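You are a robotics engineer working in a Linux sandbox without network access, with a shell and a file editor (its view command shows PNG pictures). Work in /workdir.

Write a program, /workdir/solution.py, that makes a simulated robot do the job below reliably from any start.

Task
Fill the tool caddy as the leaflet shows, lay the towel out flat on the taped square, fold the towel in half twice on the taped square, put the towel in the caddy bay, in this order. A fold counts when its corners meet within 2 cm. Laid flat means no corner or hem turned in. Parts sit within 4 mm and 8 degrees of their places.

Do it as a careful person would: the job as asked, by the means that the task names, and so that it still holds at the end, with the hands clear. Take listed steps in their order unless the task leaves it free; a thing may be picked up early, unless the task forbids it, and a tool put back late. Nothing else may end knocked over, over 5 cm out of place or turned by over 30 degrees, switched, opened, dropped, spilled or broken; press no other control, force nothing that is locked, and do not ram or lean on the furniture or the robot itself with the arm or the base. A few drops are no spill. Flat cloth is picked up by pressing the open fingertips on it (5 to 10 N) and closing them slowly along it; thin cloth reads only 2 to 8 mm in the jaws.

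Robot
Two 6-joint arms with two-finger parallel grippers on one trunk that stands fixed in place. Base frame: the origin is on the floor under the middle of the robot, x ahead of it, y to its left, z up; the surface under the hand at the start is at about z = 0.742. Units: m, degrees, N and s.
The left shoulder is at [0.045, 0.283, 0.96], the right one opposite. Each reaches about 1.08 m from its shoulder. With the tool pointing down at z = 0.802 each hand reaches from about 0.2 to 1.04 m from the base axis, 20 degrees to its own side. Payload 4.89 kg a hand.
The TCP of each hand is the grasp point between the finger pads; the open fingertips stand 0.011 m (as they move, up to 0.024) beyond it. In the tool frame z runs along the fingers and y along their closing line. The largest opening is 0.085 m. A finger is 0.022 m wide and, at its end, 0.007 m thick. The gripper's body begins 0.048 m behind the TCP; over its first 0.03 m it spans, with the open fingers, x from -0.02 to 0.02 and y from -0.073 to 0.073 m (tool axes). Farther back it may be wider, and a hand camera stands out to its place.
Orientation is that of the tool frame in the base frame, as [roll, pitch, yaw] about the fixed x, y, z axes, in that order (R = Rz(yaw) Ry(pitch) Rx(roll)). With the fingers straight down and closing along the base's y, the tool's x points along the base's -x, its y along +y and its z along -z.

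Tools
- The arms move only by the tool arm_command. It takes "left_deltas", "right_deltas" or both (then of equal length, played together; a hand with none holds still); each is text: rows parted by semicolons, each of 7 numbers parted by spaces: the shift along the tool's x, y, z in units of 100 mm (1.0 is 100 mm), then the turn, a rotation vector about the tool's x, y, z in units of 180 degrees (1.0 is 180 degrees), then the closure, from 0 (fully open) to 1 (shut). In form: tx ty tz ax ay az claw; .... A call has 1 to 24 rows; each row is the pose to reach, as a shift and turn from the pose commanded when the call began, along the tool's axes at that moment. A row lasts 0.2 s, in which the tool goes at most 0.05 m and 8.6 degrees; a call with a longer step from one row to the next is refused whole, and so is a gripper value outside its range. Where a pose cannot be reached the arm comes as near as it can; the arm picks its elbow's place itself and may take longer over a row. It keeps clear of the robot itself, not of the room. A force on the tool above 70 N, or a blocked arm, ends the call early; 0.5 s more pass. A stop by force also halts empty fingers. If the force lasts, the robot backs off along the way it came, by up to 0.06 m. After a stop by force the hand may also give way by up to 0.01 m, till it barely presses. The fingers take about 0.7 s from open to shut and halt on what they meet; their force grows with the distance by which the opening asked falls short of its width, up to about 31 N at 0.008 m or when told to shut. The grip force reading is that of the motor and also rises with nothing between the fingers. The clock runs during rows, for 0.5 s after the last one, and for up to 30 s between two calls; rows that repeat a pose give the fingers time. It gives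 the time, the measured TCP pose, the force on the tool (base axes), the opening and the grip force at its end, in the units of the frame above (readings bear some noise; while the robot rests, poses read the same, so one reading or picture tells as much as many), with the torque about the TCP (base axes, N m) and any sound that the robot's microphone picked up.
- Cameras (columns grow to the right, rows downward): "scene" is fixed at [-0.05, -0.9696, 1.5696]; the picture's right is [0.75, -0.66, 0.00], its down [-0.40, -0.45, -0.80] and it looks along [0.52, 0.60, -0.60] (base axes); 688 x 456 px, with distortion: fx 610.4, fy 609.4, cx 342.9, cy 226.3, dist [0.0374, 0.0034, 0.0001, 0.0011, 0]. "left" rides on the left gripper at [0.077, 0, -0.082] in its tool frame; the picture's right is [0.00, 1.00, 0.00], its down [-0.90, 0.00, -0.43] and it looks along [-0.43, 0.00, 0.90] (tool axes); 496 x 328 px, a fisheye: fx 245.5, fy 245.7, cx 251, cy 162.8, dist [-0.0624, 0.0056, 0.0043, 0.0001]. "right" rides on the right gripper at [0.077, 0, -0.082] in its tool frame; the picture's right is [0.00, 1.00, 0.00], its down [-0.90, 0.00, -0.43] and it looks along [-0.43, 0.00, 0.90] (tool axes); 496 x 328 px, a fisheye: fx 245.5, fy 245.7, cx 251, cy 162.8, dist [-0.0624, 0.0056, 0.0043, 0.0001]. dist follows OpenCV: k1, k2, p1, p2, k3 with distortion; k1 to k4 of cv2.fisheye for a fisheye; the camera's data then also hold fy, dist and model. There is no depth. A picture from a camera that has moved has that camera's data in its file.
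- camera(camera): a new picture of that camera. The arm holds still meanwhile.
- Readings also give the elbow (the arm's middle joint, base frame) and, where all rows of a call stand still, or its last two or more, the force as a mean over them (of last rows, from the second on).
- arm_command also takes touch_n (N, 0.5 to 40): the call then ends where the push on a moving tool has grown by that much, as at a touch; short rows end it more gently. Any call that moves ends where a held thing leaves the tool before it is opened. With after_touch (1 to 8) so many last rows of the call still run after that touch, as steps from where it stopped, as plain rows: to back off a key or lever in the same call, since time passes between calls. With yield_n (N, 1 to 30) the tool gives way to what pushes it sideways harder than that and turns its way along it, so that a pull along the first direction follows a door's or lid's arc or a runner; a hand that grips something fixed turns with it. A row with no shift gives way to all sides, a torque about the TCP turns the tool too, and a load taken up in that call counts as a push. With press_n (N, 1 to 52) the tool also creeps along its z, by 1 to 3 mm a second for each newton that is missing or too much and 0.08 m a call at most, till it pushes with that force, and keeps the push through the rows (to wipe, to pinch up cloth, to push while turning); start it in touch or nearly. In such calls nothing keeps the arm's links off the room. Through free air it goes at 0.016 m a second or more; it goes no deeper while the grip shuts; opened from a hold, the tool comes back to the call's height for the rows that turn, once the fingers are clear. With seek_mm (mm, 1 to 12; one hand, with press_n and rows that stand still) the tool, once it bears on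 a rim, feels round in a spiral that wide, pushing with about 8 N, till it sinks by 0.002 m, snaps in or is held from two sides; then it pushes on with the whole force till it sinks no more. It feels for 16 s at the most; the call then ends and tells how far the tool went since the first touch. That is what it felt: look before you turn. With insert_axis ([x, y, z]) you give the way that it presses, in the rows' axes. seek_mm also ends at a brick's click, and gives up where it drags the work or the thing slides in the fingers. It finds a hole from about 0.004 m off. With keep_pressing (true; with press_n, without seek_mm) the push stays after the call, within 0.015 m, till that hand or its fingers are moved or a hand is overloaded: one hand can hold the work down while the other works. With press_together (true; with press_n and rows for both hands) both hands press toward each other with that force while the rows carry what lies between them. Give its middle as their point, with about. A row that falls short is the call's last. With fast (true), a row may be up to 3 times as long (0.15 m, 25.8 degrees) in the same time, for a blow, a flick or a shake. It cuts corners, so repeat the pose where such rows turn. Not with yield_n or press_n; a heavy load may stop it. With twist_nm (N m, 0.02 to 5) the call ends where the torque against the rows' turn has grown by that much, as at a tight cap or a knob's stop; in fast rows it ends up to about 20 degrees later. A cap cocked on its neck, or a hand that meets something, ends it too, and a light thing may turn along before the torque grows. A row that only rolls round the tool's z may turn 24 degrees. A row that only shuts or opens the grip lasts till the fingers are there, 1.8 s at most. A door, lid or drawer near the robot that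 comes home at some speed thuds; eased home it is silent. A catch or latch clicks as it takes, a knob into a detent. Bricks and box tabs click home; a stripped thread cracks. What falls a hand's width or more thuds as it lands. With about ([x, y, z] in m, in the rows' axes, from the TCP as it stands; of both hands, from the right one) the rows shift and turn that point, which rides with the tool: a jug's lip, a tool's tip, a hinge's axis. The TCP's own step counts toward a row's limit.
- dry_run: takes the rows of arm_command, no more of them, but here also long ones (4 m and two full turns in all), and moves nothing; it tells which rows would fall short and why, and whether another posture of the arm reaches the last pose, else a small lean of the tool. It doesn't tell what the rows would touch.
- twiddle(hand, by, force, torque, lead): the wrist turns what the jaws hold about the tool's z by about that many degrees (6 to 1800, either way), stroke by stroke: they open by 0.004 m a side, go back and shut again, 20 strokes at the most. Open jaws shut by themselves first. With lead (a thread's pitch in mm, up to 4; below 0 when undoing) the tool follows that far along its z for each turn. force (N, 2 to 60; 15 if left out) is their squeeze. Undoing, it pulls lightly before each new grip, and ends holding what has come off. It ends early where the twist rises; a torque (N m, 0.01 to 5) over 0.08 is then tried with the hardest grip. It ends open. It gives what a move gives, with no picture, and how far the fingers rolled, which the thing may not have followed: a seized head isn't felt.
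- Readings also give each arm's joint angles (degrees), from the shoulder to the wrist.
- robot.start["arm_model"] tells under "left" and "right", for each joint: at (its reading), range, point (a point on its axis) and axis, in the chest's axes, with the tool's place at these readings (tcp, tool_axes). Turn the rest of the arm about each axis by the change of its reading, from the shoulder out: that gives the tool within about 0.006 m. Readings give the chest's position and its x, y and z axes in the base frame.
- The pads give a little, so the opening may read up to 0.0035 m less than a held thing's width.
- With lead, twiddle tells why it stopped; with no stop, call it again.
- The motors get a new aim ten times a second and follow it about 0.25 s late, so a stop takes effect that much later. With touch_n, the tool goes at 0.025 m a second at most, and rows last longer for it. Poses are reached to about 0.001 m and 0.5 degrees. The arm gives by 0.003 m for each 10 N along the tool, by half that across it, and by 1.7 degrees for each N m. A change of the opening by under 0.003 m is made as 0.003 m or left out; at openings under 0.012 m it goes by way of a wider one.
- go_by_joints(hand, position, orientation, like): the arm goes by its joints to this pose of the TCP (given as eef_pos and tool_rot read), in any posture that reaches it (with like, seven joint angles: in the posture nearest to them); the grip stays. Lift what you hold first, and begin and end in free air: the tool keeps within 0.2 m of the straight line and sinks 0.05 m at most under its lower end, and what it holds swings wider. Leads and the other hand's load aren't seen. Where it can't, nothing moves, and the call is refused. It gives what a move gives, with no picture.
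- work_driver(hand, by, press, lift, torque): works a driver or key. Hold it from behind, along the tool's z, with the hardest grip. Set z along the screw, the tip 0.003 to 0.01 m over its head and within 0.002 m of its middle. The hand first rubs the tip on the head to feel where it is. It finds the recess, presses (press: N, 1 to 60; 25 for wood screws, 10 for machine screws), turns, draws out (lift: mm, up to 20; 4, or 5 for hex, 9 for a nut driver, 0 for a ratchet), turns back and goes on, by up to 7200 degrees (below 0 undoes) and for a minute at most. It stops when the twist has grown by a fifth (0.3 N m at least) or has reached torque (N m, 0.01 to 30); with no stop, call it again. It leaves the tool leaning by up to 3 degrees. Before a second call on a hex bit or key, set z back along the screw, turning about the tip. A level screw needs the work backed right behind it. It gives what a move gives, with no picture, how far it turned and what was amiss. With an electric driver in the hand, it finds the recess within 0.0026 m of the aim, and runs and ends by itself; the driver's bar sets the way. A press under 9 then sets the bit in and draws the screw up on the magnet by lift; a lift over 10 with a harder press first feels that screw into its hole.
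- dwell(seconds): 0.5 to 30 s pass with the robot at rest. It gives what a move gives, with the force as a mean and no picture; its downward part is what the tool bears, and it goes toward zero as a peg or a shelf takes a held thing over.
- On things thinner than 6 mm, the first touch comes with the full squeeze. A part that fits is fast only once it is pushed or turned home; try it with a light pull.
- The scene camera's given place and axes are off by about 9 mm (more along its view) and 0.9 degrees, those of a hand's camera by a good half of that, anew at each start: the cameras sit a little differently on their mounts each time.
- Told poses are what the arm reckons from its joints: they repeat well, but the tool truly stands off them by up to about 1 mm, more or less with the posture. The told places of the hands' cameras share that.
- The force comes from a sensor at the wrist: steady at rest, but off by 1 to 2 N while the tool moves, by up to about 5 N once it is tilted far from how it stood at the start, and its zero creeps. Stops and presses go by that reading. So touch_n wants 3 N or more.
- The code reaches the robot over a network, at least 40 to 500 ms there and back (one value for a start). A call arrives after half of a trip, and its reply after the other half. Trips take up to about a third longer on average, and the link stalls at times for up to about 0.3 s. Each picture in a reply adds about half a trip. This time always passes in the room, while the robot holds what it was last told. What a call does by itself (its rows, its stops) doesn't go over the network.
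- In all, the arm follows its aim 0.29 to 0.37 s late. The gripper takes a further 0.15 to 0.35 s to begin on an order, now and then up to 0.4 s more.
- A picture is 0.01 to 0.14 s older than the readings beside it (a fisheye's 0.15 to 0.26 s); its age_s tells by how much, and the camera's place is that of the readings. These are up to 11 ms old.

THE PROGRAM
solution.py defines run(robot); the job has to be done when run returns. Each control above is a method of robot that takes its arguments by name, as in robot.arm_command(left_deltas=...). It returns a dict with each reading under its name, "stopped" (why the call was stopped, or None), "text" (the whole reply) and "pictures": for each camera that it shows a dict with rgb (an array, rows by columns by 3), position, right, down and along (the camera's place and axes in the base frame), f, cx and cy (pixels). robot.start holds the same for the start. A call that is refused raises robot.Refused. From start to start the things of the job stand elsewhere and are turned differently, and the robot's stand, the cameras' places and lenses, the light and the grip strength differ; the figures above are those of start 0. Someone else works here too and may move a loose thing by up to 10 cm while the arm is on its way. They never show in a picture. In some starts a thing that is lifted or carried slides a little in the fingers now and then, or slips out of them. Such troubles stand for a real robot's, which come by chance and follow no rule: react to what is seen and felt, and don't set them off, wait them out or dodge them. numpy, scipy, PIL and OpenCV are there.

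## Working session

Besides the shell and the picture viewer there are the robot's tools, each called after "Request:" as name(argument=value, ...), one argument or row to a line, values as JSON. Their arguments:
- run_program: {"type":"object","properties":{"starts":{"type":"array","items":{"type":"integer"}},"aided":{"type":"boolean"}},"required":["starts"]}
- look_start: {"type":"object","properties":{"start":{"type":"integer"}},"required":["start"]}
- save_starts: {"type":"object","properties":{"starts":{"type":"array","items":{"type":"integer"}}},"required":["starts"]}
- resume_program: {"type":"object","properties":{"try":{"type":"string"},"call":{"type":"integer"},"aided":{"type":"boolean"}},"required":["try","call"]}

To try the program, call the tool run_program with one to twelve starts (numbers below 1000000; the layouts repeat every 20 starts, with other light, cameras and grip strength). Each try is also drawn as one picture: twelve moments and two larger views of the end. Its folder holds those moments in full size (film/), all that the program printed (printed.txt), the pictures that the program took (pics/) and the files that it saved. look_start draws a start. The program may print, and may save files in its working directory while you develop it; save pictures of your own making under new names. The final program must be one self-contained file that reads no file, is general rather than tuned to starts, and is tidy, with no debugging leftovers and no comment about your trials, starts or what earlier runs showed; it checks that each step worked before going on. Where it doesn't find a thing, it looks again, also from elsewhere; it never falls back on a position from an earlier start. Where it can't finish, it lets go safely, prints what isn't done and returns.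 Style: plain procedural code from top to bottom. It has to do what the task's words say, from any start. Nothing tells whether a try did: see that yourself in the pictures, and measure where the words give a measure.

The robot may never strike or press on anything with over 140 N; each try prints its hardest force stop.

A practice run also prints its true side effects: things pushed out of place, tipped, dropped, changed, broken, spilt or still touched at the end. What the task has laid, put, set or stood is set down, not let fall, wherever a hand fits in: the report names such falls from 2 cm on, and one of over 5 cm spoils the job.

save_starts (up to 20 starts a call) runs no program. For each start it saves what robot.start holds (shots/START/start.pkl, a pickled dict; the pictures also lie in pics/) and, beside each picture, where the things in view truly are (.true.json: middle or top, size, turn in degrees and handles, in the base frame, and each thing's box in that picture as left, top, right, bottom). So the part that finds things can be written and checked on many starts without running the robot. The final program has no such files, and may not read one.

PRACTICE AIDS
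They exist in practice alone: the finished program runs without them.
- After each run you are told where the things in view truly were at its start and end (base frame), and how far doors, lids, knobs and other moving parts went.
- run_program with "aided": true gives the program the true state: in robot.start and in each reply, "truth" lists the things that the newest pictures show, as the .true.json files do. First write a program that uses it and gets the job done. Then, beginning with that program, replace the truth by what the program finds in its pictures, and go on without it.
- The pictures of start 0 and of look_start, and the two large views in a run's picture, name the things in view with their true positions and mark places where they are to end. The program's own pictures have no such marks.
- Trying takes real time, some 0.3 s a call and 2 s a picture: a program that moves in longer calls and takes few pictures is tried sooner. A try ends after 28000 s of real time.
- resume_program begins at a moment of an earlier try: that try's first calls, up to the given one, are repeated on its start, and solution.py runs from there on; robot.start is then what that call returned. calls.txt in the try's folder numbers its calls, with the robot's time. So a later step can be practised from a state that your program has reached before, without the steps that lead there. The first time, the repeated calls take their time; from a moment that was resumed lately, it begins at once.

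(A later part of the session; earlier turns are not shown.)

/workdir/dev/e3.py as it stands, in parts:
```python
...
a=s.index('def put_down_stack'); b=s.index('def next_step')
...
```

```bash
cd /workdir; ls; wc -l solution.py; cmp solution.py prog.py && echo same; grep -n "^def " solution.py
```

```text
__pycache__
dev
pics
prog.py
runs
shots
solution.py
start0
v
1394 solution.py
same
69:def unit(v):
73:def heading(yaw):
77:def bearing(v):
81:def nearest(angle, to, period=360):
85:def level(p, z):
89:def placed(place, points):
94:def relative(place, points):
99:def down(yaw, pitch=0.0):
104:def finger_length(gap):
110:def arm_stretch(hand, p, turn):
120:def leaned(hand, p, turn, limit=0.80):
132:def pose(bot, hand):
137:def gap(bot, hand):
141:def leg(hand, start, goal, count):
151:def row_count(path, step):
157:def plan_rows(bot, ways, step, rows):
175:def move(bot, ways, step=0.045, rows=1, hold=0, **options):
198:def travel(bot, ways, **how):
208:def hop(bot, hand, p, turn, opening=None, height=0.90):
221:def project(pic, points):
230:def sample(pic, image, points):
235:def remounted(pic, error):
242:def white_balance(rgb):
250:def ramp(v, low, high):
254:def describe(raw, error, gain, tcp, turn, opening):
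283:def look(bot, hand):
290:def look_from(bot, hand, eye, yaw, pitch=0.0, opening=None):
298:def grid(place, size, cell, z):
305:def within(points, middle, size):
309:def match(pic, pattern, around, span, yaws, z, cell):
334:def circle(radius, z, count=48):
339:def rectangle(size, z, spacing=0.004, corner=0.01):
350:def fit_outline(pic, image, outline, place, reaches):
375:def fit_mount(sightings, place):
398:def caddy_pattern(points):
407:def tray_pattern(points):
413:def find_caddy(pic, known=None):
421:def shows_caddy(pic, caddy):
425:def find_hole(pic, caddy, part):
436:def sight_holes(pic, caddy):
443:def find_tray(pic, known=None):
454:def find_bowl(pic, part, around, span, foot):
470:def is_seated(pic, caddy, part):
481:def search(bot, find, what):
490:def placing_yaw(caddy):
495:def calibrate_right(bot):
517:def locate_part(bot, part):
540:def holds(bot, part):
544:def carry_part(bot, part, way, **how):
552:def let_go_of_part(bot, part):
557:def pick_part(bot, part):
573:def locate_hole(bot, part):
589:def insert_part(bot, part, foot):
614:def square_blade(bot, part):
622:def check_seat(bot, part):
632:def seat_part(bot, part):
646:def return_part(bot, part):
654:def fill_caddy(bot):
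667:def follow_caddy(bot):
680:def square_pattern(points):
684:def find_square(pic):
689:def sight_tape(pic, square):
704:def calibrate_left(bot):
723:def towel_outline(pic, region, z, caddy=None):
745:def fit_sides(outline, yaw=0.0):
759:def resampled(outline):
767:def find_corners(outline):
787:def rate_hem(outline, first, second, favoured):
807:def hem_grips(outline, hem):
819:def can_pinch(hand, grip, caddy):
829:def find_hem(bot, outline):
842:def area(outline):
846:def measure(outline, yaw):
856:def is_oblong(outline):
860:def lies_flat(bot, outline):
871:def curled_corners(bot, outline):
886:def is_folded(outline, folds):
895:def lies_in_bay(bot):
903:def still_there(bot, hand, outline, point):
913:def cloth_share(bot, hand, middle, yaw, size):
920:def sight_corner(bot, hand, expected, inward):
929:def park_right(bot):
939:def view_towel(bot, middle, height):
950:def find_towel(bot, expected, height):
967:def tips(hand, point, yaw, opening=0.0, both=False, splay=0.0):
986:def fingertips(bot, hand):
991:def rise(bot, hands, height):
1001:def load(bot, hand):
1008:def press_evenly(bot, hands, span):
1026:def pinch_spot(grip, bite):
1032:def hover(bot, grips, bite):
1045:def touch_down(bot, grips, bite, thickness):
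1056:def pinch(bot, grips, bite, layers):
1080:def reach_edge(bot, outline, grips, bite):
1093:def take_edge(bot, outline, grips, bite, layers=None):
1098:def carry(bot, ways, **how):
1105:def edge_grips(ends, facing, insets):
1113:def held_width(bot):
1117:def hold_poses(grips, stations):
1123:def let_go_of_edge(bot, grips, pull):
1129:def pat(bot, grips, edge, out, width, ahead, backs=(0.03, 0.016)):
1138:def set_down(bot):
1154:def draw_out(bot, outline, hem, hands):
1166:def lay_down(bot, grips, facing, width):
1189:def lay_out(bot, outline, hem):
1196:def spread(bot, outline):
1210:def uncurl(bot, outline):
1226:def folding_spot(bot):
1233:def sight_free_hem(bot, middle, out):
1243:def fold_first(bot, outline):
1280:def fold_second(bot, outline):
1312:def put_down_stack(bot, grips, end, out):
1320:def stow(bot, outline):
1345:def next_step(bot, outline):
1359:def put_towel_away(bot):
1377:def start(robot):
1384:def run(robot):
```

```bash
cd /workdir; sed -n 1,68p solution.py; sed -n 960,1135p solution.py
```

```text
"""Fills the tool caddy, lays the towel flat, folds it twice and puts it in the caddy's bay."""
from itertools import permutations
from types import SimpleNamespace

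import cv2
import numpy as np
from scipy.ndimage import gaussian_filter1d, map_coordinates, minimum_filter1d
from scipy.optimize import least_squares
from scipy.spatial.transform import Rotation

JOB = ("filling the caddy", "laying the towel flat", "the first fold", "the second fold", "putting the towel in the bay")

# Lengths are in metres and angles in degrees. The place of a thing on the table is (x, y, yaw).
X, Y, Z = np.eye(3)
HANDS = ("left", "right")
SIDES = {"left": 1, "right": -1}
SHOULDERS = {"left": np.array([0.06, 0.42, 0.96]), "right": np.array([0.06, -0.42, 0.96])}
TABLE = 0.742
OPEN = 0.085
CAMERA = np.array([0.077, 0.0, -0.082])      # in the tool frame
TABLE_COLOUR = np.array([0.51, 0.685, 0.60])  # where white is (1, 1, 1)

# The caddy's frame lies in the middle of its block; the bay is at -x and the holes run along y.
BLOCK_TOP = 0.770
BLOCK_SIZE = (0.074, 0.244)
CADDY_MIDDLE, CADDY_SIZE = -0.115, (0.310, 0.250)
BAY_MIDDLE, BAY_SIZE, BAY_FLOOR = -0.152, (0.228, 0.242), 0.746
# The tray's frame lies in its middle; the parts stand along x.
TRAY_SIZE, TRAY_RIM, TRAY_FLOOR = (0.300, 0.085), 0.7545, 0.746
BOWL_RADIUS = 0.0238                          # inside the rim of the mortar and of the sieve
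CARRY_HEIGHT = 0.865                          # of a carried part's foot: over the tallest standing part
SQUARE, TAPE = 0.458, 0.019                   # the taped square's outer side, and the tape's width

TOWEL = (0.350, 0.290)
CELL = 0.0015                                 # of the maps of the table on which the towel is traced
THICKNESS = {0: 0.0, 1: 0.0013, 2: 0.002, 4: 0.0034}  # of so many layers under a fingertip
PRESS = 7                                     # of the fingertips on cloth, in N
BITE, INSET = 0.033, 0.036                    # how far from its edge and from its corner the towel is pinched
STACK_BITE = 0.060                            # deep enough for the lowest of four layers, too short for it to pleat
DEEPER = 0.005                                # what is added to a bite after it has missed a layer
EMPTY, ONE_LAYER = 0.0007, 0.0033             # the most that shut jaws read with no cloth, and with one layer pinched up
SPINE = 30                                    # the first fold's bearing, which lets both arms reach for both folds

# In the leaflet's order. stand: x on the tray; hole, bore, floor: y, radius and bottom of its hole;
# grip: the TCP's height over its foot; width: what the jaws read; turn: the hand's yaw on the tray;
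# colour: of a tall part's shaft (the two bowls have none).
PARTS = [SimpleNamespace(**dict(zip("name colour height stand hole bore floor grip width turn".split(), row))) for row in (
    ("mortar", None, 0.030, -0.113, 0.0894, 0.0247, 0.760, 0.036, 0.058, 0),
    ("sieve", None, 0.028, -0.040, 0.0218, 0.0228, 0.762, 0.037, 0.050, 0),
    ("pestle", "white", 0.074, 0.018, -0.0304, 0.0108, 0.748, 0.064, 0.014, 0),
    ("brush", "red", 0.102, 0.069, -0.0693, 0.0067, 0.748, 0.064, 0.012, 0),
    ("spatula", "yellow", 0.112, 0.120, -0.1053, 0.0045, 0.748, 0.069, 0.008, 90))]


class Unfinished(Exception):
    """A step could not be done."""


class Blocked(Unfinished):
    """An arm did not get to where it was sent."""


class Spoiled(Exception):
    """The towel is not as the step needs it, and has to be looked at afresh."""


# ---------------------------------------------------------------- geometry

                return outline
            middle, outline = seen, view_towel(bot, seen, max(height, 1.5 * np.sqrt(area(outline))))
    raise Unfinished("the towel was not found")


# ---------------------------------------------------------------- handling cloth

def tips(hand, point, yaw, opening=0.0, both=False, splay=0.0):
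    """The waypoint that has the fingertips on either side of point, leaned no more than the reach demands.

    With both, the hand leans only in the way that keeps both fingertips at one height.
    With splay, it leans that much toward its camera's side to begin with.
    """
    def stretch(turn):
        return arm_stretch(hand, point - 0.022 * turn.apply(Z), turn)

    axis = heading(yaw + 90) if both else heading(bearing(point - SHOULDERS[hand]) + 90)
    for angle in range(46):
        leans = (Rotation.from_rotvec(side * angle * axis, degrees=True) for side in (1, -1))
        turn = min((lean * down(yaw, splay) for lean in leans), key=stretch)
        if stretch(turn) < 0.80:
            break
    low = 0.011 * abs(turn.apply(X)[2]) + (opening / 2 + 0.007) * abs(turn.apply(Y)[2])
    return point - finger_length(opening) * turn.apply(Z) + low * Z, turn, opening


def fingertips(bot, hand):
    tcp, turn = pose(bot, hand)
    return tcp + finger_length(gap(bot, hand)) * turn.apply(Z)


def rise(bot, hands, height):
    """Lifts the hands straight up till their fingertips are that far over the table."""
    ways = {}
    for hand in hands:
        tcp, turn = pose(bot, hand)
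        tcp[2] = max(tcp[2], TABLE + height + 0.024)
        ways[hand] = [(tcp, turn)]
    travel(bot, ways, step=0.03)


def load(bot, hand):
    """The force on a hand along its fingers, and the torque about the line between its fingertips' middles."""
    turn = pose(bot, hand)[1]
    force, torque = (turn.inv().apply(bot.reading[hand + name]) for name in ("_ft_force", "_torque"))
    return np.array([force[2], torque[0] + 0.022 * force[1]])


def press_evenly(bot, hands, span):
    """Presses the open fingertips down, rolling each hand until both of them bear."""
    idle = {hand: load(bot, hand) for hand in hands}
    rolls = dict.fromkeys(hands, 0.0)
    for _ in range(7):
        move(bot, {hand: [(None, pose(bot, hand)[1] * Rotation.from_euler("x", rolls[hand], degrees=True))]
                   for hand in hands}, hold=2, press_n=PRESS)
        for hand in hands:
            force, torque = load(bot, hand) - idle[hand]
            uneven = np.clip(torque / (max(-force, 4.0) * span / 2), -1, 1)
            if abs(uneven) < 0.5:
                rolls[hand] = 0.0
            else:
                rolls[hand] = np.clip(2 * rolls[hand], -1.6, 1.6) if uneven * rolls[hand] > 0 else 0.4 * uneven
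        if not any(rolls.values()):
            return


def pinch_spot(grip, bite):
    """The point between the open fingertips for pinching an edge, and their opening."""
    opening = bite + 0.016
    return grip.point - (bite - opening / 2) * heading(grip.out), opening


def hover(bot, grips, bite):
    """Brings the open fingers over the edge points to be pinched."""
    rise(bot, grips, 0.10)
    ways = {}
    for hand, grip in grips.items():
        point, opening = pinch_spot(grip, bite)
        above = tips(hand, level(point, 0.90 if hand == "right" else 0.85), grip.yaw, opening, False, grip.splay)
        half_turn = down(nearest(grip.yaw, -90 * SIDES[hand]) / 2 + 20 * (hand == "right"))
        halfway = (pose(bot, hand)[0] + above[0]) / 2, half_turn
        ways[hand] = [halfway, above, tips(hand, point + 0.05 * Z, grip.yaw, opening, True, grip.splay)]
    travel(bot, ways, hold=2)


def touch_down(bot, grips, bite, thickness):
    """Lowers the hovering fingers to either side of an edge, rolled so that the inner one is thickness higher."""
    ways = {}
    for hand, grip in grips.items():
        point, opening = pinch_spot(grip, bite)
        roll = Rotation.from_rotvec(thickness / (opening + 0.007) * heading(grip.out + 90))
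        way = [tips(hand, point + z * Z, grip.yaw, opening, True, grip.splay) for z in (0.03, 0.012, 0.005, 0.003)]
        ways[hand] = [(p, roll * turn) for p, turn, _ in way]
    move(bot, ways, hold=3)


def pinch(bot, grips, bite, layers):
    """Presses the hovering fingers down and closes them, the inner one standing so many layers higher (None: unknown).

    The inner finger keeps its place, and the hand rolls so that the outer one stays down.
    """
    opening, press = bite + 0.016, 9 if layers == 4 else PRESS
    touch_down(bot, grips, bite, THICKNESS[1 if layers is None else layers])
    if layers is None:
        press_evenly(bot, grips, opening + 0.007)
    else:
        move(bot, {hand: [()] for hand in grips}, rows=5, press_n=press)
    widths, ways = np.linspace(opening, 0.02, int((opening - 0.02) / 0.0033) + 1), {hand: [] for hand in grips}
    for hand, grip in grips.items():
        tcp, turn = pose(bot, hand)
        for reached, asked in zip([*widths, 0.008], [*widths[1:], 0.0, 0.0]):
            roll = 0.85 * turn.apply(Y)[2] * (1 - (opening + 0.007) / (max(reached, 0.02) + 0.007))
            shift = (opening - reached) / 2 * heading(grip.out)
            ways[hand].append((tcp - shift, turn * Rotation.from_rotvec(roll * X), asked))
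    move(bot, ways, hold=3, press_n=press)
    bot.reading = bot.robot.dwell(seconds=1.0)
    if min(gap(bot, hand) for hand in grips) < EMPTY:
        raise Spoiled("the fingers closed without the towel")


def reach_edge(bot, outline, grips, bite):
    """Brings the fingers over the towel's edge and makes sure that it has not been moved meanwhile.

    An edge that stands high looks displaced from close by, so a doubt is dropped once the towel is found there again.
    """
    hover(bot, grips, bite)
    middle = outline.mean(axis=0)
    found_again, bot.doubted = bot.doubted is not None and np.linalg.norm(middle - bot.doubted) < 0.005, None
    if not found_again and not all(still_there(bot, hand, outline, grip.point) for hand, grip in grips.items()):
        bot.doubted = middle
        raise Spoiled("the towel is not where it was seen")


def take_edge(bot, outline, grips, bite, layers=None):
    reach_edge(bot, outline, grips, bite)
    pinch(bot, grips, bite, layers)


def carry(bot, ways, **how):
    """A move with the towel in the hands, which has to keep it there."""
    move(bot, ways, **how)
    if bot.reading["stopped"] and "touch_n" not in how or min(gap(bot, hand) for hand in ways) < EMPTY:
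        raise Spoiled("the towel slipped from the fingers")


def edge_grips(ends, facing, insets):
    """Grips for both hands on the edge between ends; facing is 1 where it faces away from the robot, else -1."""
    line = bearing(ends["left"] - ends["right"])
    return {hand: SimpleNamespace(point=level(ends[hand] - side * insets[hand] * heading(line), TABLE), splay=0,
                                  out=line - 90 * facing, side=side * facing, yaw=line - 90 - 90 * side)
            for hand, side in SIDES.items()}


def held_width(bot):
    return np.linalg.norm(fingertips(bot, "left") - fingertips(bot, "right"))


def hold_poses(grips, stations):
    """Waypoints for the hands that hold one edge. A station is (its middle, the bearing of its outside, their distance)."""
    return {hand: [tips(hand, middle + grip.side * width / 2 * heading(out + 90), grip.yaw + out - grip.out,
                        splay=grip.splay) for middle, out, width in stations] for hand, grip in grips.items()}


def let_go_of_edge(bot, grips, pull):
    """Opens the hands with a last pull, so that the pinched edge springs open and sinks down without a pleat."""
    move(bot, {hand: [(pose(bot, hand)[0] + pull, None, 0.05)] for hand in grips}, hold=3)
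    rise(bot, grips, 0.07)


def pat(bot, grips, edge, out, width, ahead, backs=(0.03, 0.016)):
    """Pats the ridge that a pinch has left flat with the closed fingers, toward the edge, whose middle is given."""
    for back in backs:
        move(bot, hold_poses(grips, [(edge - back * ahead + 0.05 * Z, out, width)]), step=0.025, hold=3)
        move(bot, hold_poses(grips, [(edge + (0.003 - back) * ahead + 0.010 * Z, out, width)]), step=0.01, hold=2)
        move(bot, {hand: [(pose(bot, hand)[0] + 0.003 * ahead,)] for hand in grips}, rows=3, hold=3, press_n=PRESS)
        rise(bot, grips, 0.05)
```

```bash
cd /workdir; sed -n 1226,1394p solution.py; ls runs | tail -15; for s in 692 696 697 702 694 698; do echo == $s; cat runs/096_start$s/printed.txt; done
```

```text
def folding_spot(bot):
    """Where the once folded towel is to lie: on the square, in easy reach and clear of the caddy."""
    x, y = bot.square[:2]
    rim = placed(bot.caddy, rectangle(CADDY_SIZE, 0.0)[0] + CADDY_MIDDLE * X)[:, 1].max()
    return np.array([np.clip(0.58, x - 0.025, x + 0.035), np.clip(rim + 0.21, y - 0.035, y + 0.035), TABLE])


def sight_free_hem(bot, middle, out):
    """The middle of the hem that lies ahead of the hands, its outside's bearing, and the hands that saw no corner on it."""
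    half = {hand: side * TOWEL[1] / 2 * heading(out + 90) for hand, side in SIDES.items()}
    ends = {hand: sight_corner(bot, hand, middle + half[hand], out - 135 * side) for hand, side in SIDES.items()}
    missed = [hand for hand in HANDS if ends[hand] is None]
    if missed:
        return next((ends[hand] - half[hand] for hand in HANDS if hand not in missed), middle), out, missed
    return (ends["left"] + ends["right"]) / 2, bearing(ends["left"] - ends["right"]) - 90, missed


def fold_first(bot, outline):
    """Lifts the flat towel by its far hem, lays its lower half down backward and brings the hem onto the free one.

    If a free corner has tucked under, it lays the towel out again, to have that corner uncurled.
    """
    corners = fit_sides(outline)
    grips = edge_grips({"left": corners[2], "right": corners[1]}, 1, dict.fromkeys(HANDS, 0.038))
    take_edge(bot, outline, grips, 0.030, 1)
    width, held = held_width(bot) + 0.002, level((fingertips(bot, "left") + fingertips(bot, "right")) / 2, TABLE)
    first, out = grips["left"].out, SPINE - 90
    spot = folding_spot(bot) + 0.075 * heading(out) + 0.01 * heading(SPINE)

    def stations(point, out, *steps):
        return [(point + ahead * heading(out) + height * Z, out, width) for ahead, height in steps]

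    way = (stations(held, first, (-0.01, 0.07), (-0.115, 0.275)) + stations(spot, (first + out) / 2, (0, 0.375))
           + stations(spot, out, (0.07, 0.375)))
    carry(bot, hold_poses(grips, way), step=0.035, hold=3)
    carry(bot, hold_poses(grips, stations(spot, out, (0.07, 0.335))), step=0.02, hold=1)
    carry(bot, hold_poses(grips, stations(spot, out, (-0.045, 0.285), (-0.125, 0.245), (-0.24, 0.14))), step=0.025, hold=3)
    hem, out, missed = sight_free_hem(bot, spot, out)
    carry(bot, hold_poses(grips, stations(hem, out, (-0.15, 0.12))), step=0.02, hold=3)
    hem, out, missed_again = sight_free_hem(bot, hem, out)
    if bot.creases < 4 and set(missed) & set(missed_again):
        bot.curled = [hand for hand in missed if hand in missed_again]
        way = stations(hem, out, (-0.07, 0.375)) + stations(spot, out / 2, (-0.1, 0.375))
        carry(bot, hold_poses(grips, way), step=0.035)
        return lay_down(bot, grips, 1, width)
    # The upper layer is set a little back from the near end, so that the next pinch meets the lower one first.
    hem = hem + 0.0055 * heading(out + 90)
    carry(bot, hold_poses(grips, stations(hem, out + 2.5, (-0.105, 0.087), (-0.078, 0.05), (-0.043, 0.025))), step=0.015)
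    let_go_of_edge(bot, grips, 0.025 * heading(out))
    bot.folds = 1
    pat(bot, grips, hem, out, TOWEL[1] - 0.05, heading(out))
    return hem - TOWEL[0] / 4 * heading(out), 0.35


def fold_second(bot, outline):
    """Turns the near end of the once folded towel over onto its far end. If a layer stays behind, it puts the other back."""
    corners, bite = fit_sides(outline, SPINE), BITE + DEEPER * bot.misses
    grips = edge_grips({"left": corners[3], "right": corners[0]}, -1, {"left": 0.030, "right": 0.046})
    # The left hand leans away from the right one, as far as the trunk leaves room.
    grips["left"].splay = np.interp(np.linalg.norm((grips["left"].point - SHOULDERS["left"])[:2]), (0.325, 0.36), (12, 20))
    take_edge(bot, outline, grips, bite, 2)
    ahead, width = unit(corners[1] - corners[0]), held_width(bot)
    across, out = np.cross(Z, ahead), bearing(-ahead)
    held = level((fingertips(bot, "left") + fingertips(bot, "right")) / 2, TABLE)
    # The thicker the pinch, the more of the towel's length has gone into its creases.
    radius = np.linalg.norm(corners[1] - corners[0]) / 2 - bite - 0.019 + gap(bot, "right")
    fold = (corners[0] + corners[1]) / 2 + ((held - corners[0]) @ across + 0.003) * across
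    arc = [(fold - radius * np.cos(a) * ahead + max(0.9 * radius * np.sin(a), 0.016) * Z, out, width)
           for a in np.radians(np.arange(20, 181, 20))]
    carry(bot, hold_poses(grips, arc[:2]), step=0.02, hold=3)
    left_behind = cloth_share(bot, "right", corners[0] + 0.012 * ahead + 0.042 * across, out, (0.010, 0.03))
    if bot.misses < 2 and (left_behind > 0.25 or gap(bot, "left") < ONE_LAYER):
        carry(bot, hold_poses(grips, [arc[0], (held + 0.025 * Z, out, width)]), step=0.015, hold=2)
        let_go_of_edge(bot, grips, -0.02 * ahead)
        pat(bot, grips, corners[0] + TOWEL[0] / 4 * across, out, 0.125, -ahead)
        bot.misses += 1
        return corners.mean(axis=0), 0.35
    carry(bot, hold_poses(grips, arc[2:]), step=0.02, hold=1)
    move(bot, {hand: [(None, None, 0.04)] for hand in HANDS}, hold=3)
    move(bot, {hand: [(pose(bot, hand)[0] + 0.04 * ahead,)] for hand in HANDS}, step=0.01)
    rise(bot, HANDS, 0.06)
    bot.folds, bot.misses = 2, 0
    pat(bot, grips, corners[1] + 0.08 * across, out, 0.12, ahead)
    return corners.mean(axis=0) + TOWEL[1] / 4 * ahead, 0.30


def put_down_stack(bot, grips, end, out):
    """Lowers the held edge of the folded towel to the point end, lets go and pats it flat up to its corners."""
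    carry(bot, hold_poses(grips, [(end + 0.028 * Z, out, 0)]), step=0.015, hold=2)
    let_go_of_edge(bot, grips, 0.02 * heading(out))
    edge = end + (STACK_BITE + 0.01) * heading(out) - 0.055 * heading(out + 90)
    pat(bot, grips, edge, out, 0, heading(out), (0.016, 0.03))


def stow(bot, outline):
    """Lifts the folded towel by its four hems and lays it into the bay. If one stays behind, it puts the others back."""
    follow_caddy(bot)
    corners, inset, bite = fit_sides(outline, SPINE), 0.075, min(STACK_BITE + DEEPER * bot.misses, OPEN - 0.016)
    first, out = bearing(corners[2] - corners[1]) - 90, nearest(bot.caddy[2], 0, 90)
    point = corners[1] + inset * heading(first + 90)
    grips = {"left": SimpleNamespace(point=point, out=first, yaw=first - 90, side=0, splay=0)}
    take_edge(bot, outline, grips, bite, 4)
    tip, back, ahead, hang = fingertips(bot, "left"), -heading(first), heading(out), TOWEL[1] / 2 - bite
    way = tip + 0.04 * Z + 0.01 * back, tip + 0.07 * Z + 0.035 * back
    carry(bot, hold_poses(grips, [(point, first, 0) for point in way]), step=0.02, hold=3)
    if cloth_share(bot, "left", corners[1] + 0.035 * back + 0.017 * heading(first + 90), first, (0.016, 0.016)) > 0.55:
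        put_down_stack(bot, grips, level(tip, TABLE), first)
        bot.misses += 1
        return corners.mean(axis=0), 0.30
    bay = placed(bot.caddy, [BAY_MIDDLE, 0, BAY_FLOOR]) - (TOWEL[0] / 4 - inset) * heading(out + 90)
    foot, lifted = bay - TOWEL[1] / 4 * ahead, tip + hang * (Z + 0.6 * back)
    way = (lifted, first, 0), (lifted + 0.07 * Z, first, 0), (foot + (hang + 0.07) * Z, out, 0)
    carry(bot, hold_poses(grips, way), step=0.025, hold=3)
    way = foot + (hang + 0.01) * Z, foot + hang * (0.55 * ahead + 0.75 * Z)
    carry(bot, hold_poses(grips, [(point, out, 0) for point in way]), step=0.015)
    put_down_stack(bot, grips, foot + hang * ahead, out)
    return None if lies_in_bay(bot) else (bot.square, 0.46)


def next_step(bot, outline):
    """The step that the towel is ready for."""
    if bot.folds == 2 and is_folded(outline, 2):
        return stow, 4
    if bot.folds >= 1 and is_folded(outline, 1):
        return fold_second, 3
    if not lies_flat(bot, outline):
        bot.curled = None
        return spread, 1
    if bot.curled is None:
        bot.curled = curled_corners(bot, outline)
    return (uncurl, 1) if bot.curled else (fold_first, 2)


def put_towel_away(bot):
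    """Takes the towel through its steps. A look after each one decides whether to go on or to go back."""
    calibrate_left(bot)
    view = placed(bot.square, [-0.07, -0.06, TABLE]), 0.35
    for _ in range(12):
        outline = find_towel(bot, *view)
        step, bot.done = next_step(bot, outline)
        try:
            view = step(bot, outline)
        except (Spoiled, Blocked) as trouble:
            print("Looking at the towel again: %s." % trouble)
            set_down(bot)
            view = bot.square, 0.46
        if view is None:
            return
    raise Unfinished("the towel would not come right")


def start(robot):
    """What is known so far."""
    return SimpleNamespace(robot=robot, reading=robot.start, gain={}, opening=dict.fromkeys(HANDS, OPEN),
                           mount={hand: np.zeros(6) for hand in HANDS}, done=0,
                           doubted=None, drawn_out=False, creases=0, curled=None, favoured=1, blocked=[], folds=0, misses=0)


def run(robot):
    bot = start(robot)
    try:
        fill_caddy(bot)
        bot.done = 1
        put_towel_away(bot)
        print("The caddy is filled, and the towel lies in its bay, folded twice.")
    except (Unfinished, robot.Refused) as trouble:
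        print("Stopped because %s. Not done: %s." % (trouble, "; ".join(JOB[bot.done:])))
        if any(bot.opening[hand] == 0 for hand in HANDS) and bot.done:
            set_down(bot)
095_start677
095_start678
095_start679
096_start692
096_start693
096_start694
096_start695
096_start696
096_start697
096_start698
096_start699
096_start700
096_start701
096_start702
096_start703
== 692
The caddy is filled, and the towel lies in its bay, folded twice.
== 696
The caddy is filled, and the towel lies in its bay, folded twice.
== 697
The caddy is filled, and the towel lies in its bay, folded twice.
== 702
The caddy is filled, and the towel lies in its bay, folded twice.
== 694
The caddy is filled, and the towel lies in its bay, folded twice.
== 698
The caddy is filled, and the towel lies in its bay, folded twice.
```

```bash
cd /workdir; cat dev/o40.py; ls runs/096_start702; ls runs/096_start702/pics | tail -25; tail -75 runs/096_start702/calls.txt | cut -c1-200
```

```text
import sys,glob,json,cv2,numpy as np
# o40.py cols scale run:index[,index]  (raw left pictures of unaided runs; negative index from the end)
cols=int(sys.argv[1]); sc=float(sys.argv[2]); ims=[]
for a in sys.argv[3:]:
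    run,idx=a.split(':'); cam='left'
    fs=sorted(glob.glob('/workdir/runs/%s/pics/*.png'%run))
    for i in idx.split(','):
        f=[f for f in fs if f.split('/')[-1].startswith(i+'_')][0] if int(i)>0 else fs[int(i)]
        im=cv2.imread(f)[20:300,100:400]; im=cv2.resize(im,None,fx=sc,fy=sc,interpolation=cv2.INTER_CUBIC if sc>1 else cv2.INTER_AREA)
        cv2.putText(im,run[-3:]+' '+f.split('/')[-1][:-4],(3,14),0,0.45,(0,255,255),1); ims.append(im)
while len(ims)%cols: ims.append(np.zeros_like(ims[0]))
cv2.imwrite('/workdir/v/a.png',np.vstack([np.hstack(ims[i:i+cols]) for i in range(0,len(ims),cols)]))
calls.txt
film
film.png
pics
printed.txt
solution.py
224_left.png
225_right.json
225_right.png
227_left.json
227_left.png
228_right.json
228_right.png
243_left.json
243_left.png
247_left.json
247_left.png
248_right.json
248_right.png
254_right.json
254_right.png
272_left.json
272_left.png
274_left.json
274_left.png
277_left.json
277_left.png
284_left.json
284_left.png
301_left.json
301_left.png
183 354.1 s arm_command
184 355.7 s arm_command
185 360.7 s arm_command
186 361.0 s camera
187 361.5 s camera
188 364.5 s arm_command
189 364.8 s camera
190 365.4 s camera
191 368.8 s arm_command
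192 371.2 s arm_command
193 372.6 s arm_command
194 374.6 s arm_command
195 377.1 s arm_command
196 379.3 s arm_command
197 380.7 s arm_command
198 382.4 s arm_command
199 384.8 s arm_command
200 387.0 s arm_command
201 388.4 s arm_command
202 392.9 s arm_command
203 398.1 s arm_command
204 398.4 s camera
205 399.9 s arm_command
206 404.4 s arm_command
207 404.7 s camera
208 405.1 s camera
209 407.7 s arm_command
210 409.7 s arm_command
211 414.4 s arm_command
212 416.3 s dwell
213 418.7 s arm_command
214 419.0 s camera
215 422.9 s arm_command
216 425.3 s arm_command
217 427.2 s arm_command
218 428.6 s arm_command
219 430.6 s arm_command
220 433.0 s arm_command
221 435.2 s arm_command
222 436.6 s arm_command
223 438.4 s arm_command
224 440.8 s arm_command
225 443.0 s arm_command
226 444.4 s arm_command
227 450.2 s arm_command
228 452.0 s arm_command
229 455.0 s arm_command
230 455.3 s camera
231 458.3 s arm_command
232 458.6 s camera
233 460.1 s arm_command
234 463.9 s arm_command
235 464.2 s camera
236 466.7 s arm_command
237 468.7 s arm_command
238 474.6 s arm_command
239 476.4 s dwell
240 479.0 s arm_command
241 479.3 s camera
242 485.3 s arm_command
243 486.5 s arm_command
244 489.1 s arm_command
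245 491.2 s arm_command
246 493.0 s arm_command
247 494.4 s arm_command
248 496.6 s arm_command
249 498.8 s arm_command
250 501.0 s arm_command
251 502.3 s arm_command
252 504.1 s arm_command
253 506.4 s arm_command
254 508.6 s arm_command
255 510.0 s arm_command
256 513.2 s arm_command
257 513.5 s camera
```

```bash
cd /workdir; cat > dev/o41.py <<'E'
import sys,glob,cv2,numpy as np
rows=[]
for s in sys.argv[1:]:
    fs=sorted(glob.glob('/workdir/runs/096_start%s/pics/*.png'%s))[-9:]
    ims=[]
    for f in fs:
        im=cv2.imread(f)[10:310,110:390]; im=cv2.resize(im,None,fx=0.78,fy=0.78,interpolation=cv2.INTER_AREA)
        cv2.putText(im,s+' '+f.split('/')[-1][:-4],(3,14),0,0.45,(0,255,255),1); ims.append(im)
    rows.append(np.hstack(ims))
cv2.imwrite('/workdir/v/a.png',np.vstack(rows))
E
python3 dev/o41.py 692 696 697 702 694 698
```

```text
(no output)
```

View /workdir/v/a.png

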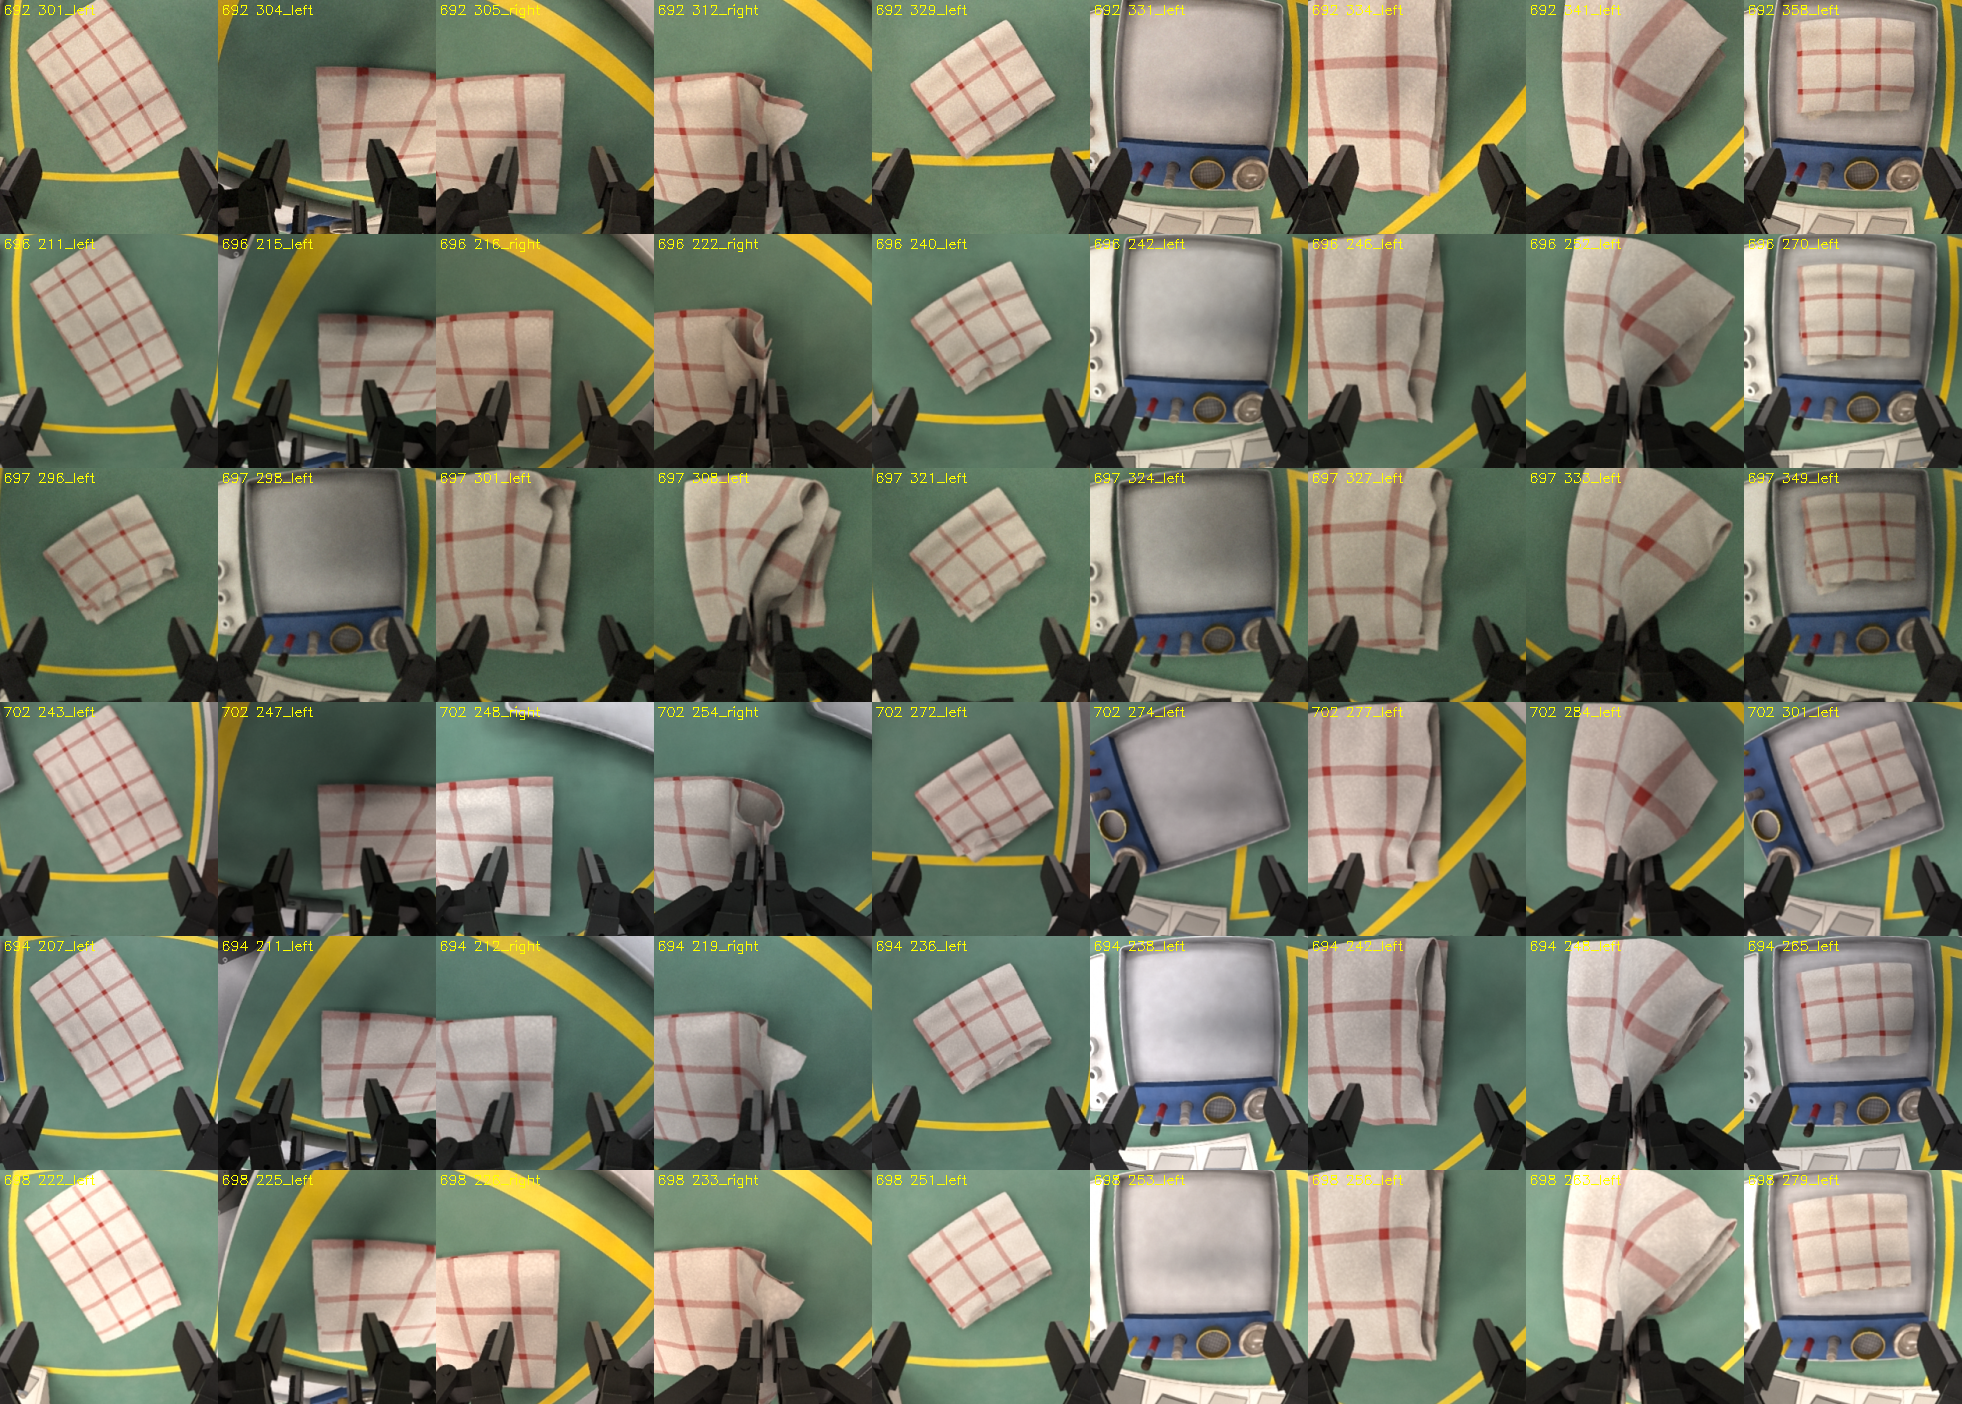

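```bash
cd /workdir; tail -25 dev/ends096.py | cut -c1-220; python3 dev/ends096.py; ls -t dev | head -20; cat runs/095_start676/printed.txt | cut -c1-260 | tail -40
```

```text
import numpy as np
E={692:[[0.486,-0.209,0.761],[0.473,-0.189,0.747],[0.5,-0.193,0.747],[0.492,-0.205,0.755]],
693:[[0.52,-0.343,0.756],[0.517,-0.346,0.747],[0.524,-0.345,0.749],[0.525,-0.339,0.754]],
694:[[0.633,-0.244,0.754],[0.631,-0.244,0.747],[0.638,-0.242,0.748],[0.637,-0.24,0.752]],
695:[[0.527,-0.151,0.755],[0.52,-0.15,0.747],[0.531,-0.15,0.748],[0.529,-0.151,0.752]],
696:[[0.594,-0.315,0.759],[0.588,-0.323,0.747],[0.594,-0.321,0.747],[0.61,-0.31,0.754]],
697:[[0.692,-0.189,0.751],[0.678,-0.21,0.747],[0.689,-0.207,0.747],[0.707,-0.19,0.75]],
698:[[0.649,-0.153,0.755],[0.646,-0.155,0.747],[0.649,-0.16,0.749],[0.652,-0.155,0.751]],
699:[[0.594,-0.217,0.753],[0.583,-0.212,0.747],[0.599,-0.209,0.747],[0.599,-0.215,0.751]],
700:[[0.597,-0.303,0.753],[0.599,-0.292,0.747],[0.608,-0.289,0.747],[0.599,-0.303,0.75]],
701:[[0.655,-0.159,0.756],[0.656,-0.149,0.747],[0.665,-0.146,0.748],[0.659,-0.155,0.753]],
702:[[0.532,-0.078,0.753],[0.527,-0.097,0.747],[0.528,-0.094,0.748],[0.55,-0.063,0.747]],
703:[[0.593,-0.144,0.756],[0.585,-0.139,0.747],[0.593,-0.141,0.749],[0.596,-0.139,0.752]]}
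for s,K in E.items():
    K=np.array(K); print(s,'%.1f'%(1000*max(np.linalg.norm(a-b) for a in K for b in K)),[np.round(1000*(K[i]-K[1])).astype(int).tolist() for i in (2,3,0)])
692 27.7 [[27, -4, 0], [19, -16, 8], [13, -20, 14]]
693 12.7 [[7, 1, 2], [8, 7, 7], [3, 3, 9]]
694 8.8 [[7, 2, 1], [6, 4, 5], [2, 0, 7]]
695 11.0 [[11, 0, 1], [9, -1, 5], [7, -1, 8]]
696 26.5 [[6, 2, 0], [22, 13, 7], [6, 8, 12]]
697 35.4 [[11, 3, 0], [29, 20, 3], [14, 21, 4]]
698 9.2 [[3, -5, 2], [6, 0, 4], [3, 2, 8]]
699 16.8 [[16, 3, 0], [16, -3, 4], [11, -5, 6]]
700 18.8 [[9, 3, 0], [0, -11, 3], [-2, -11, 6]]
701 18.2 [[9, 3, 1], [3, -6, 6], [-1, -10, 9]]
702 41.0 [[1, 3, 1], [23, 34, 0], [5, 19, 6]]
703 13.0 [[8, -2, 2], [11, 0, 5], [8, -5, 9]]
o41.py
ends096.py
prog_096.py
chk.py
prog_pre.py
e6.py
e5.py
o44.py
o43.py
__pycache__
job5.py
e4.py
job9.py
o42.py
e3.py
prog_sled.py
job8.py
prog_088.py
e2.py
job7.py
```

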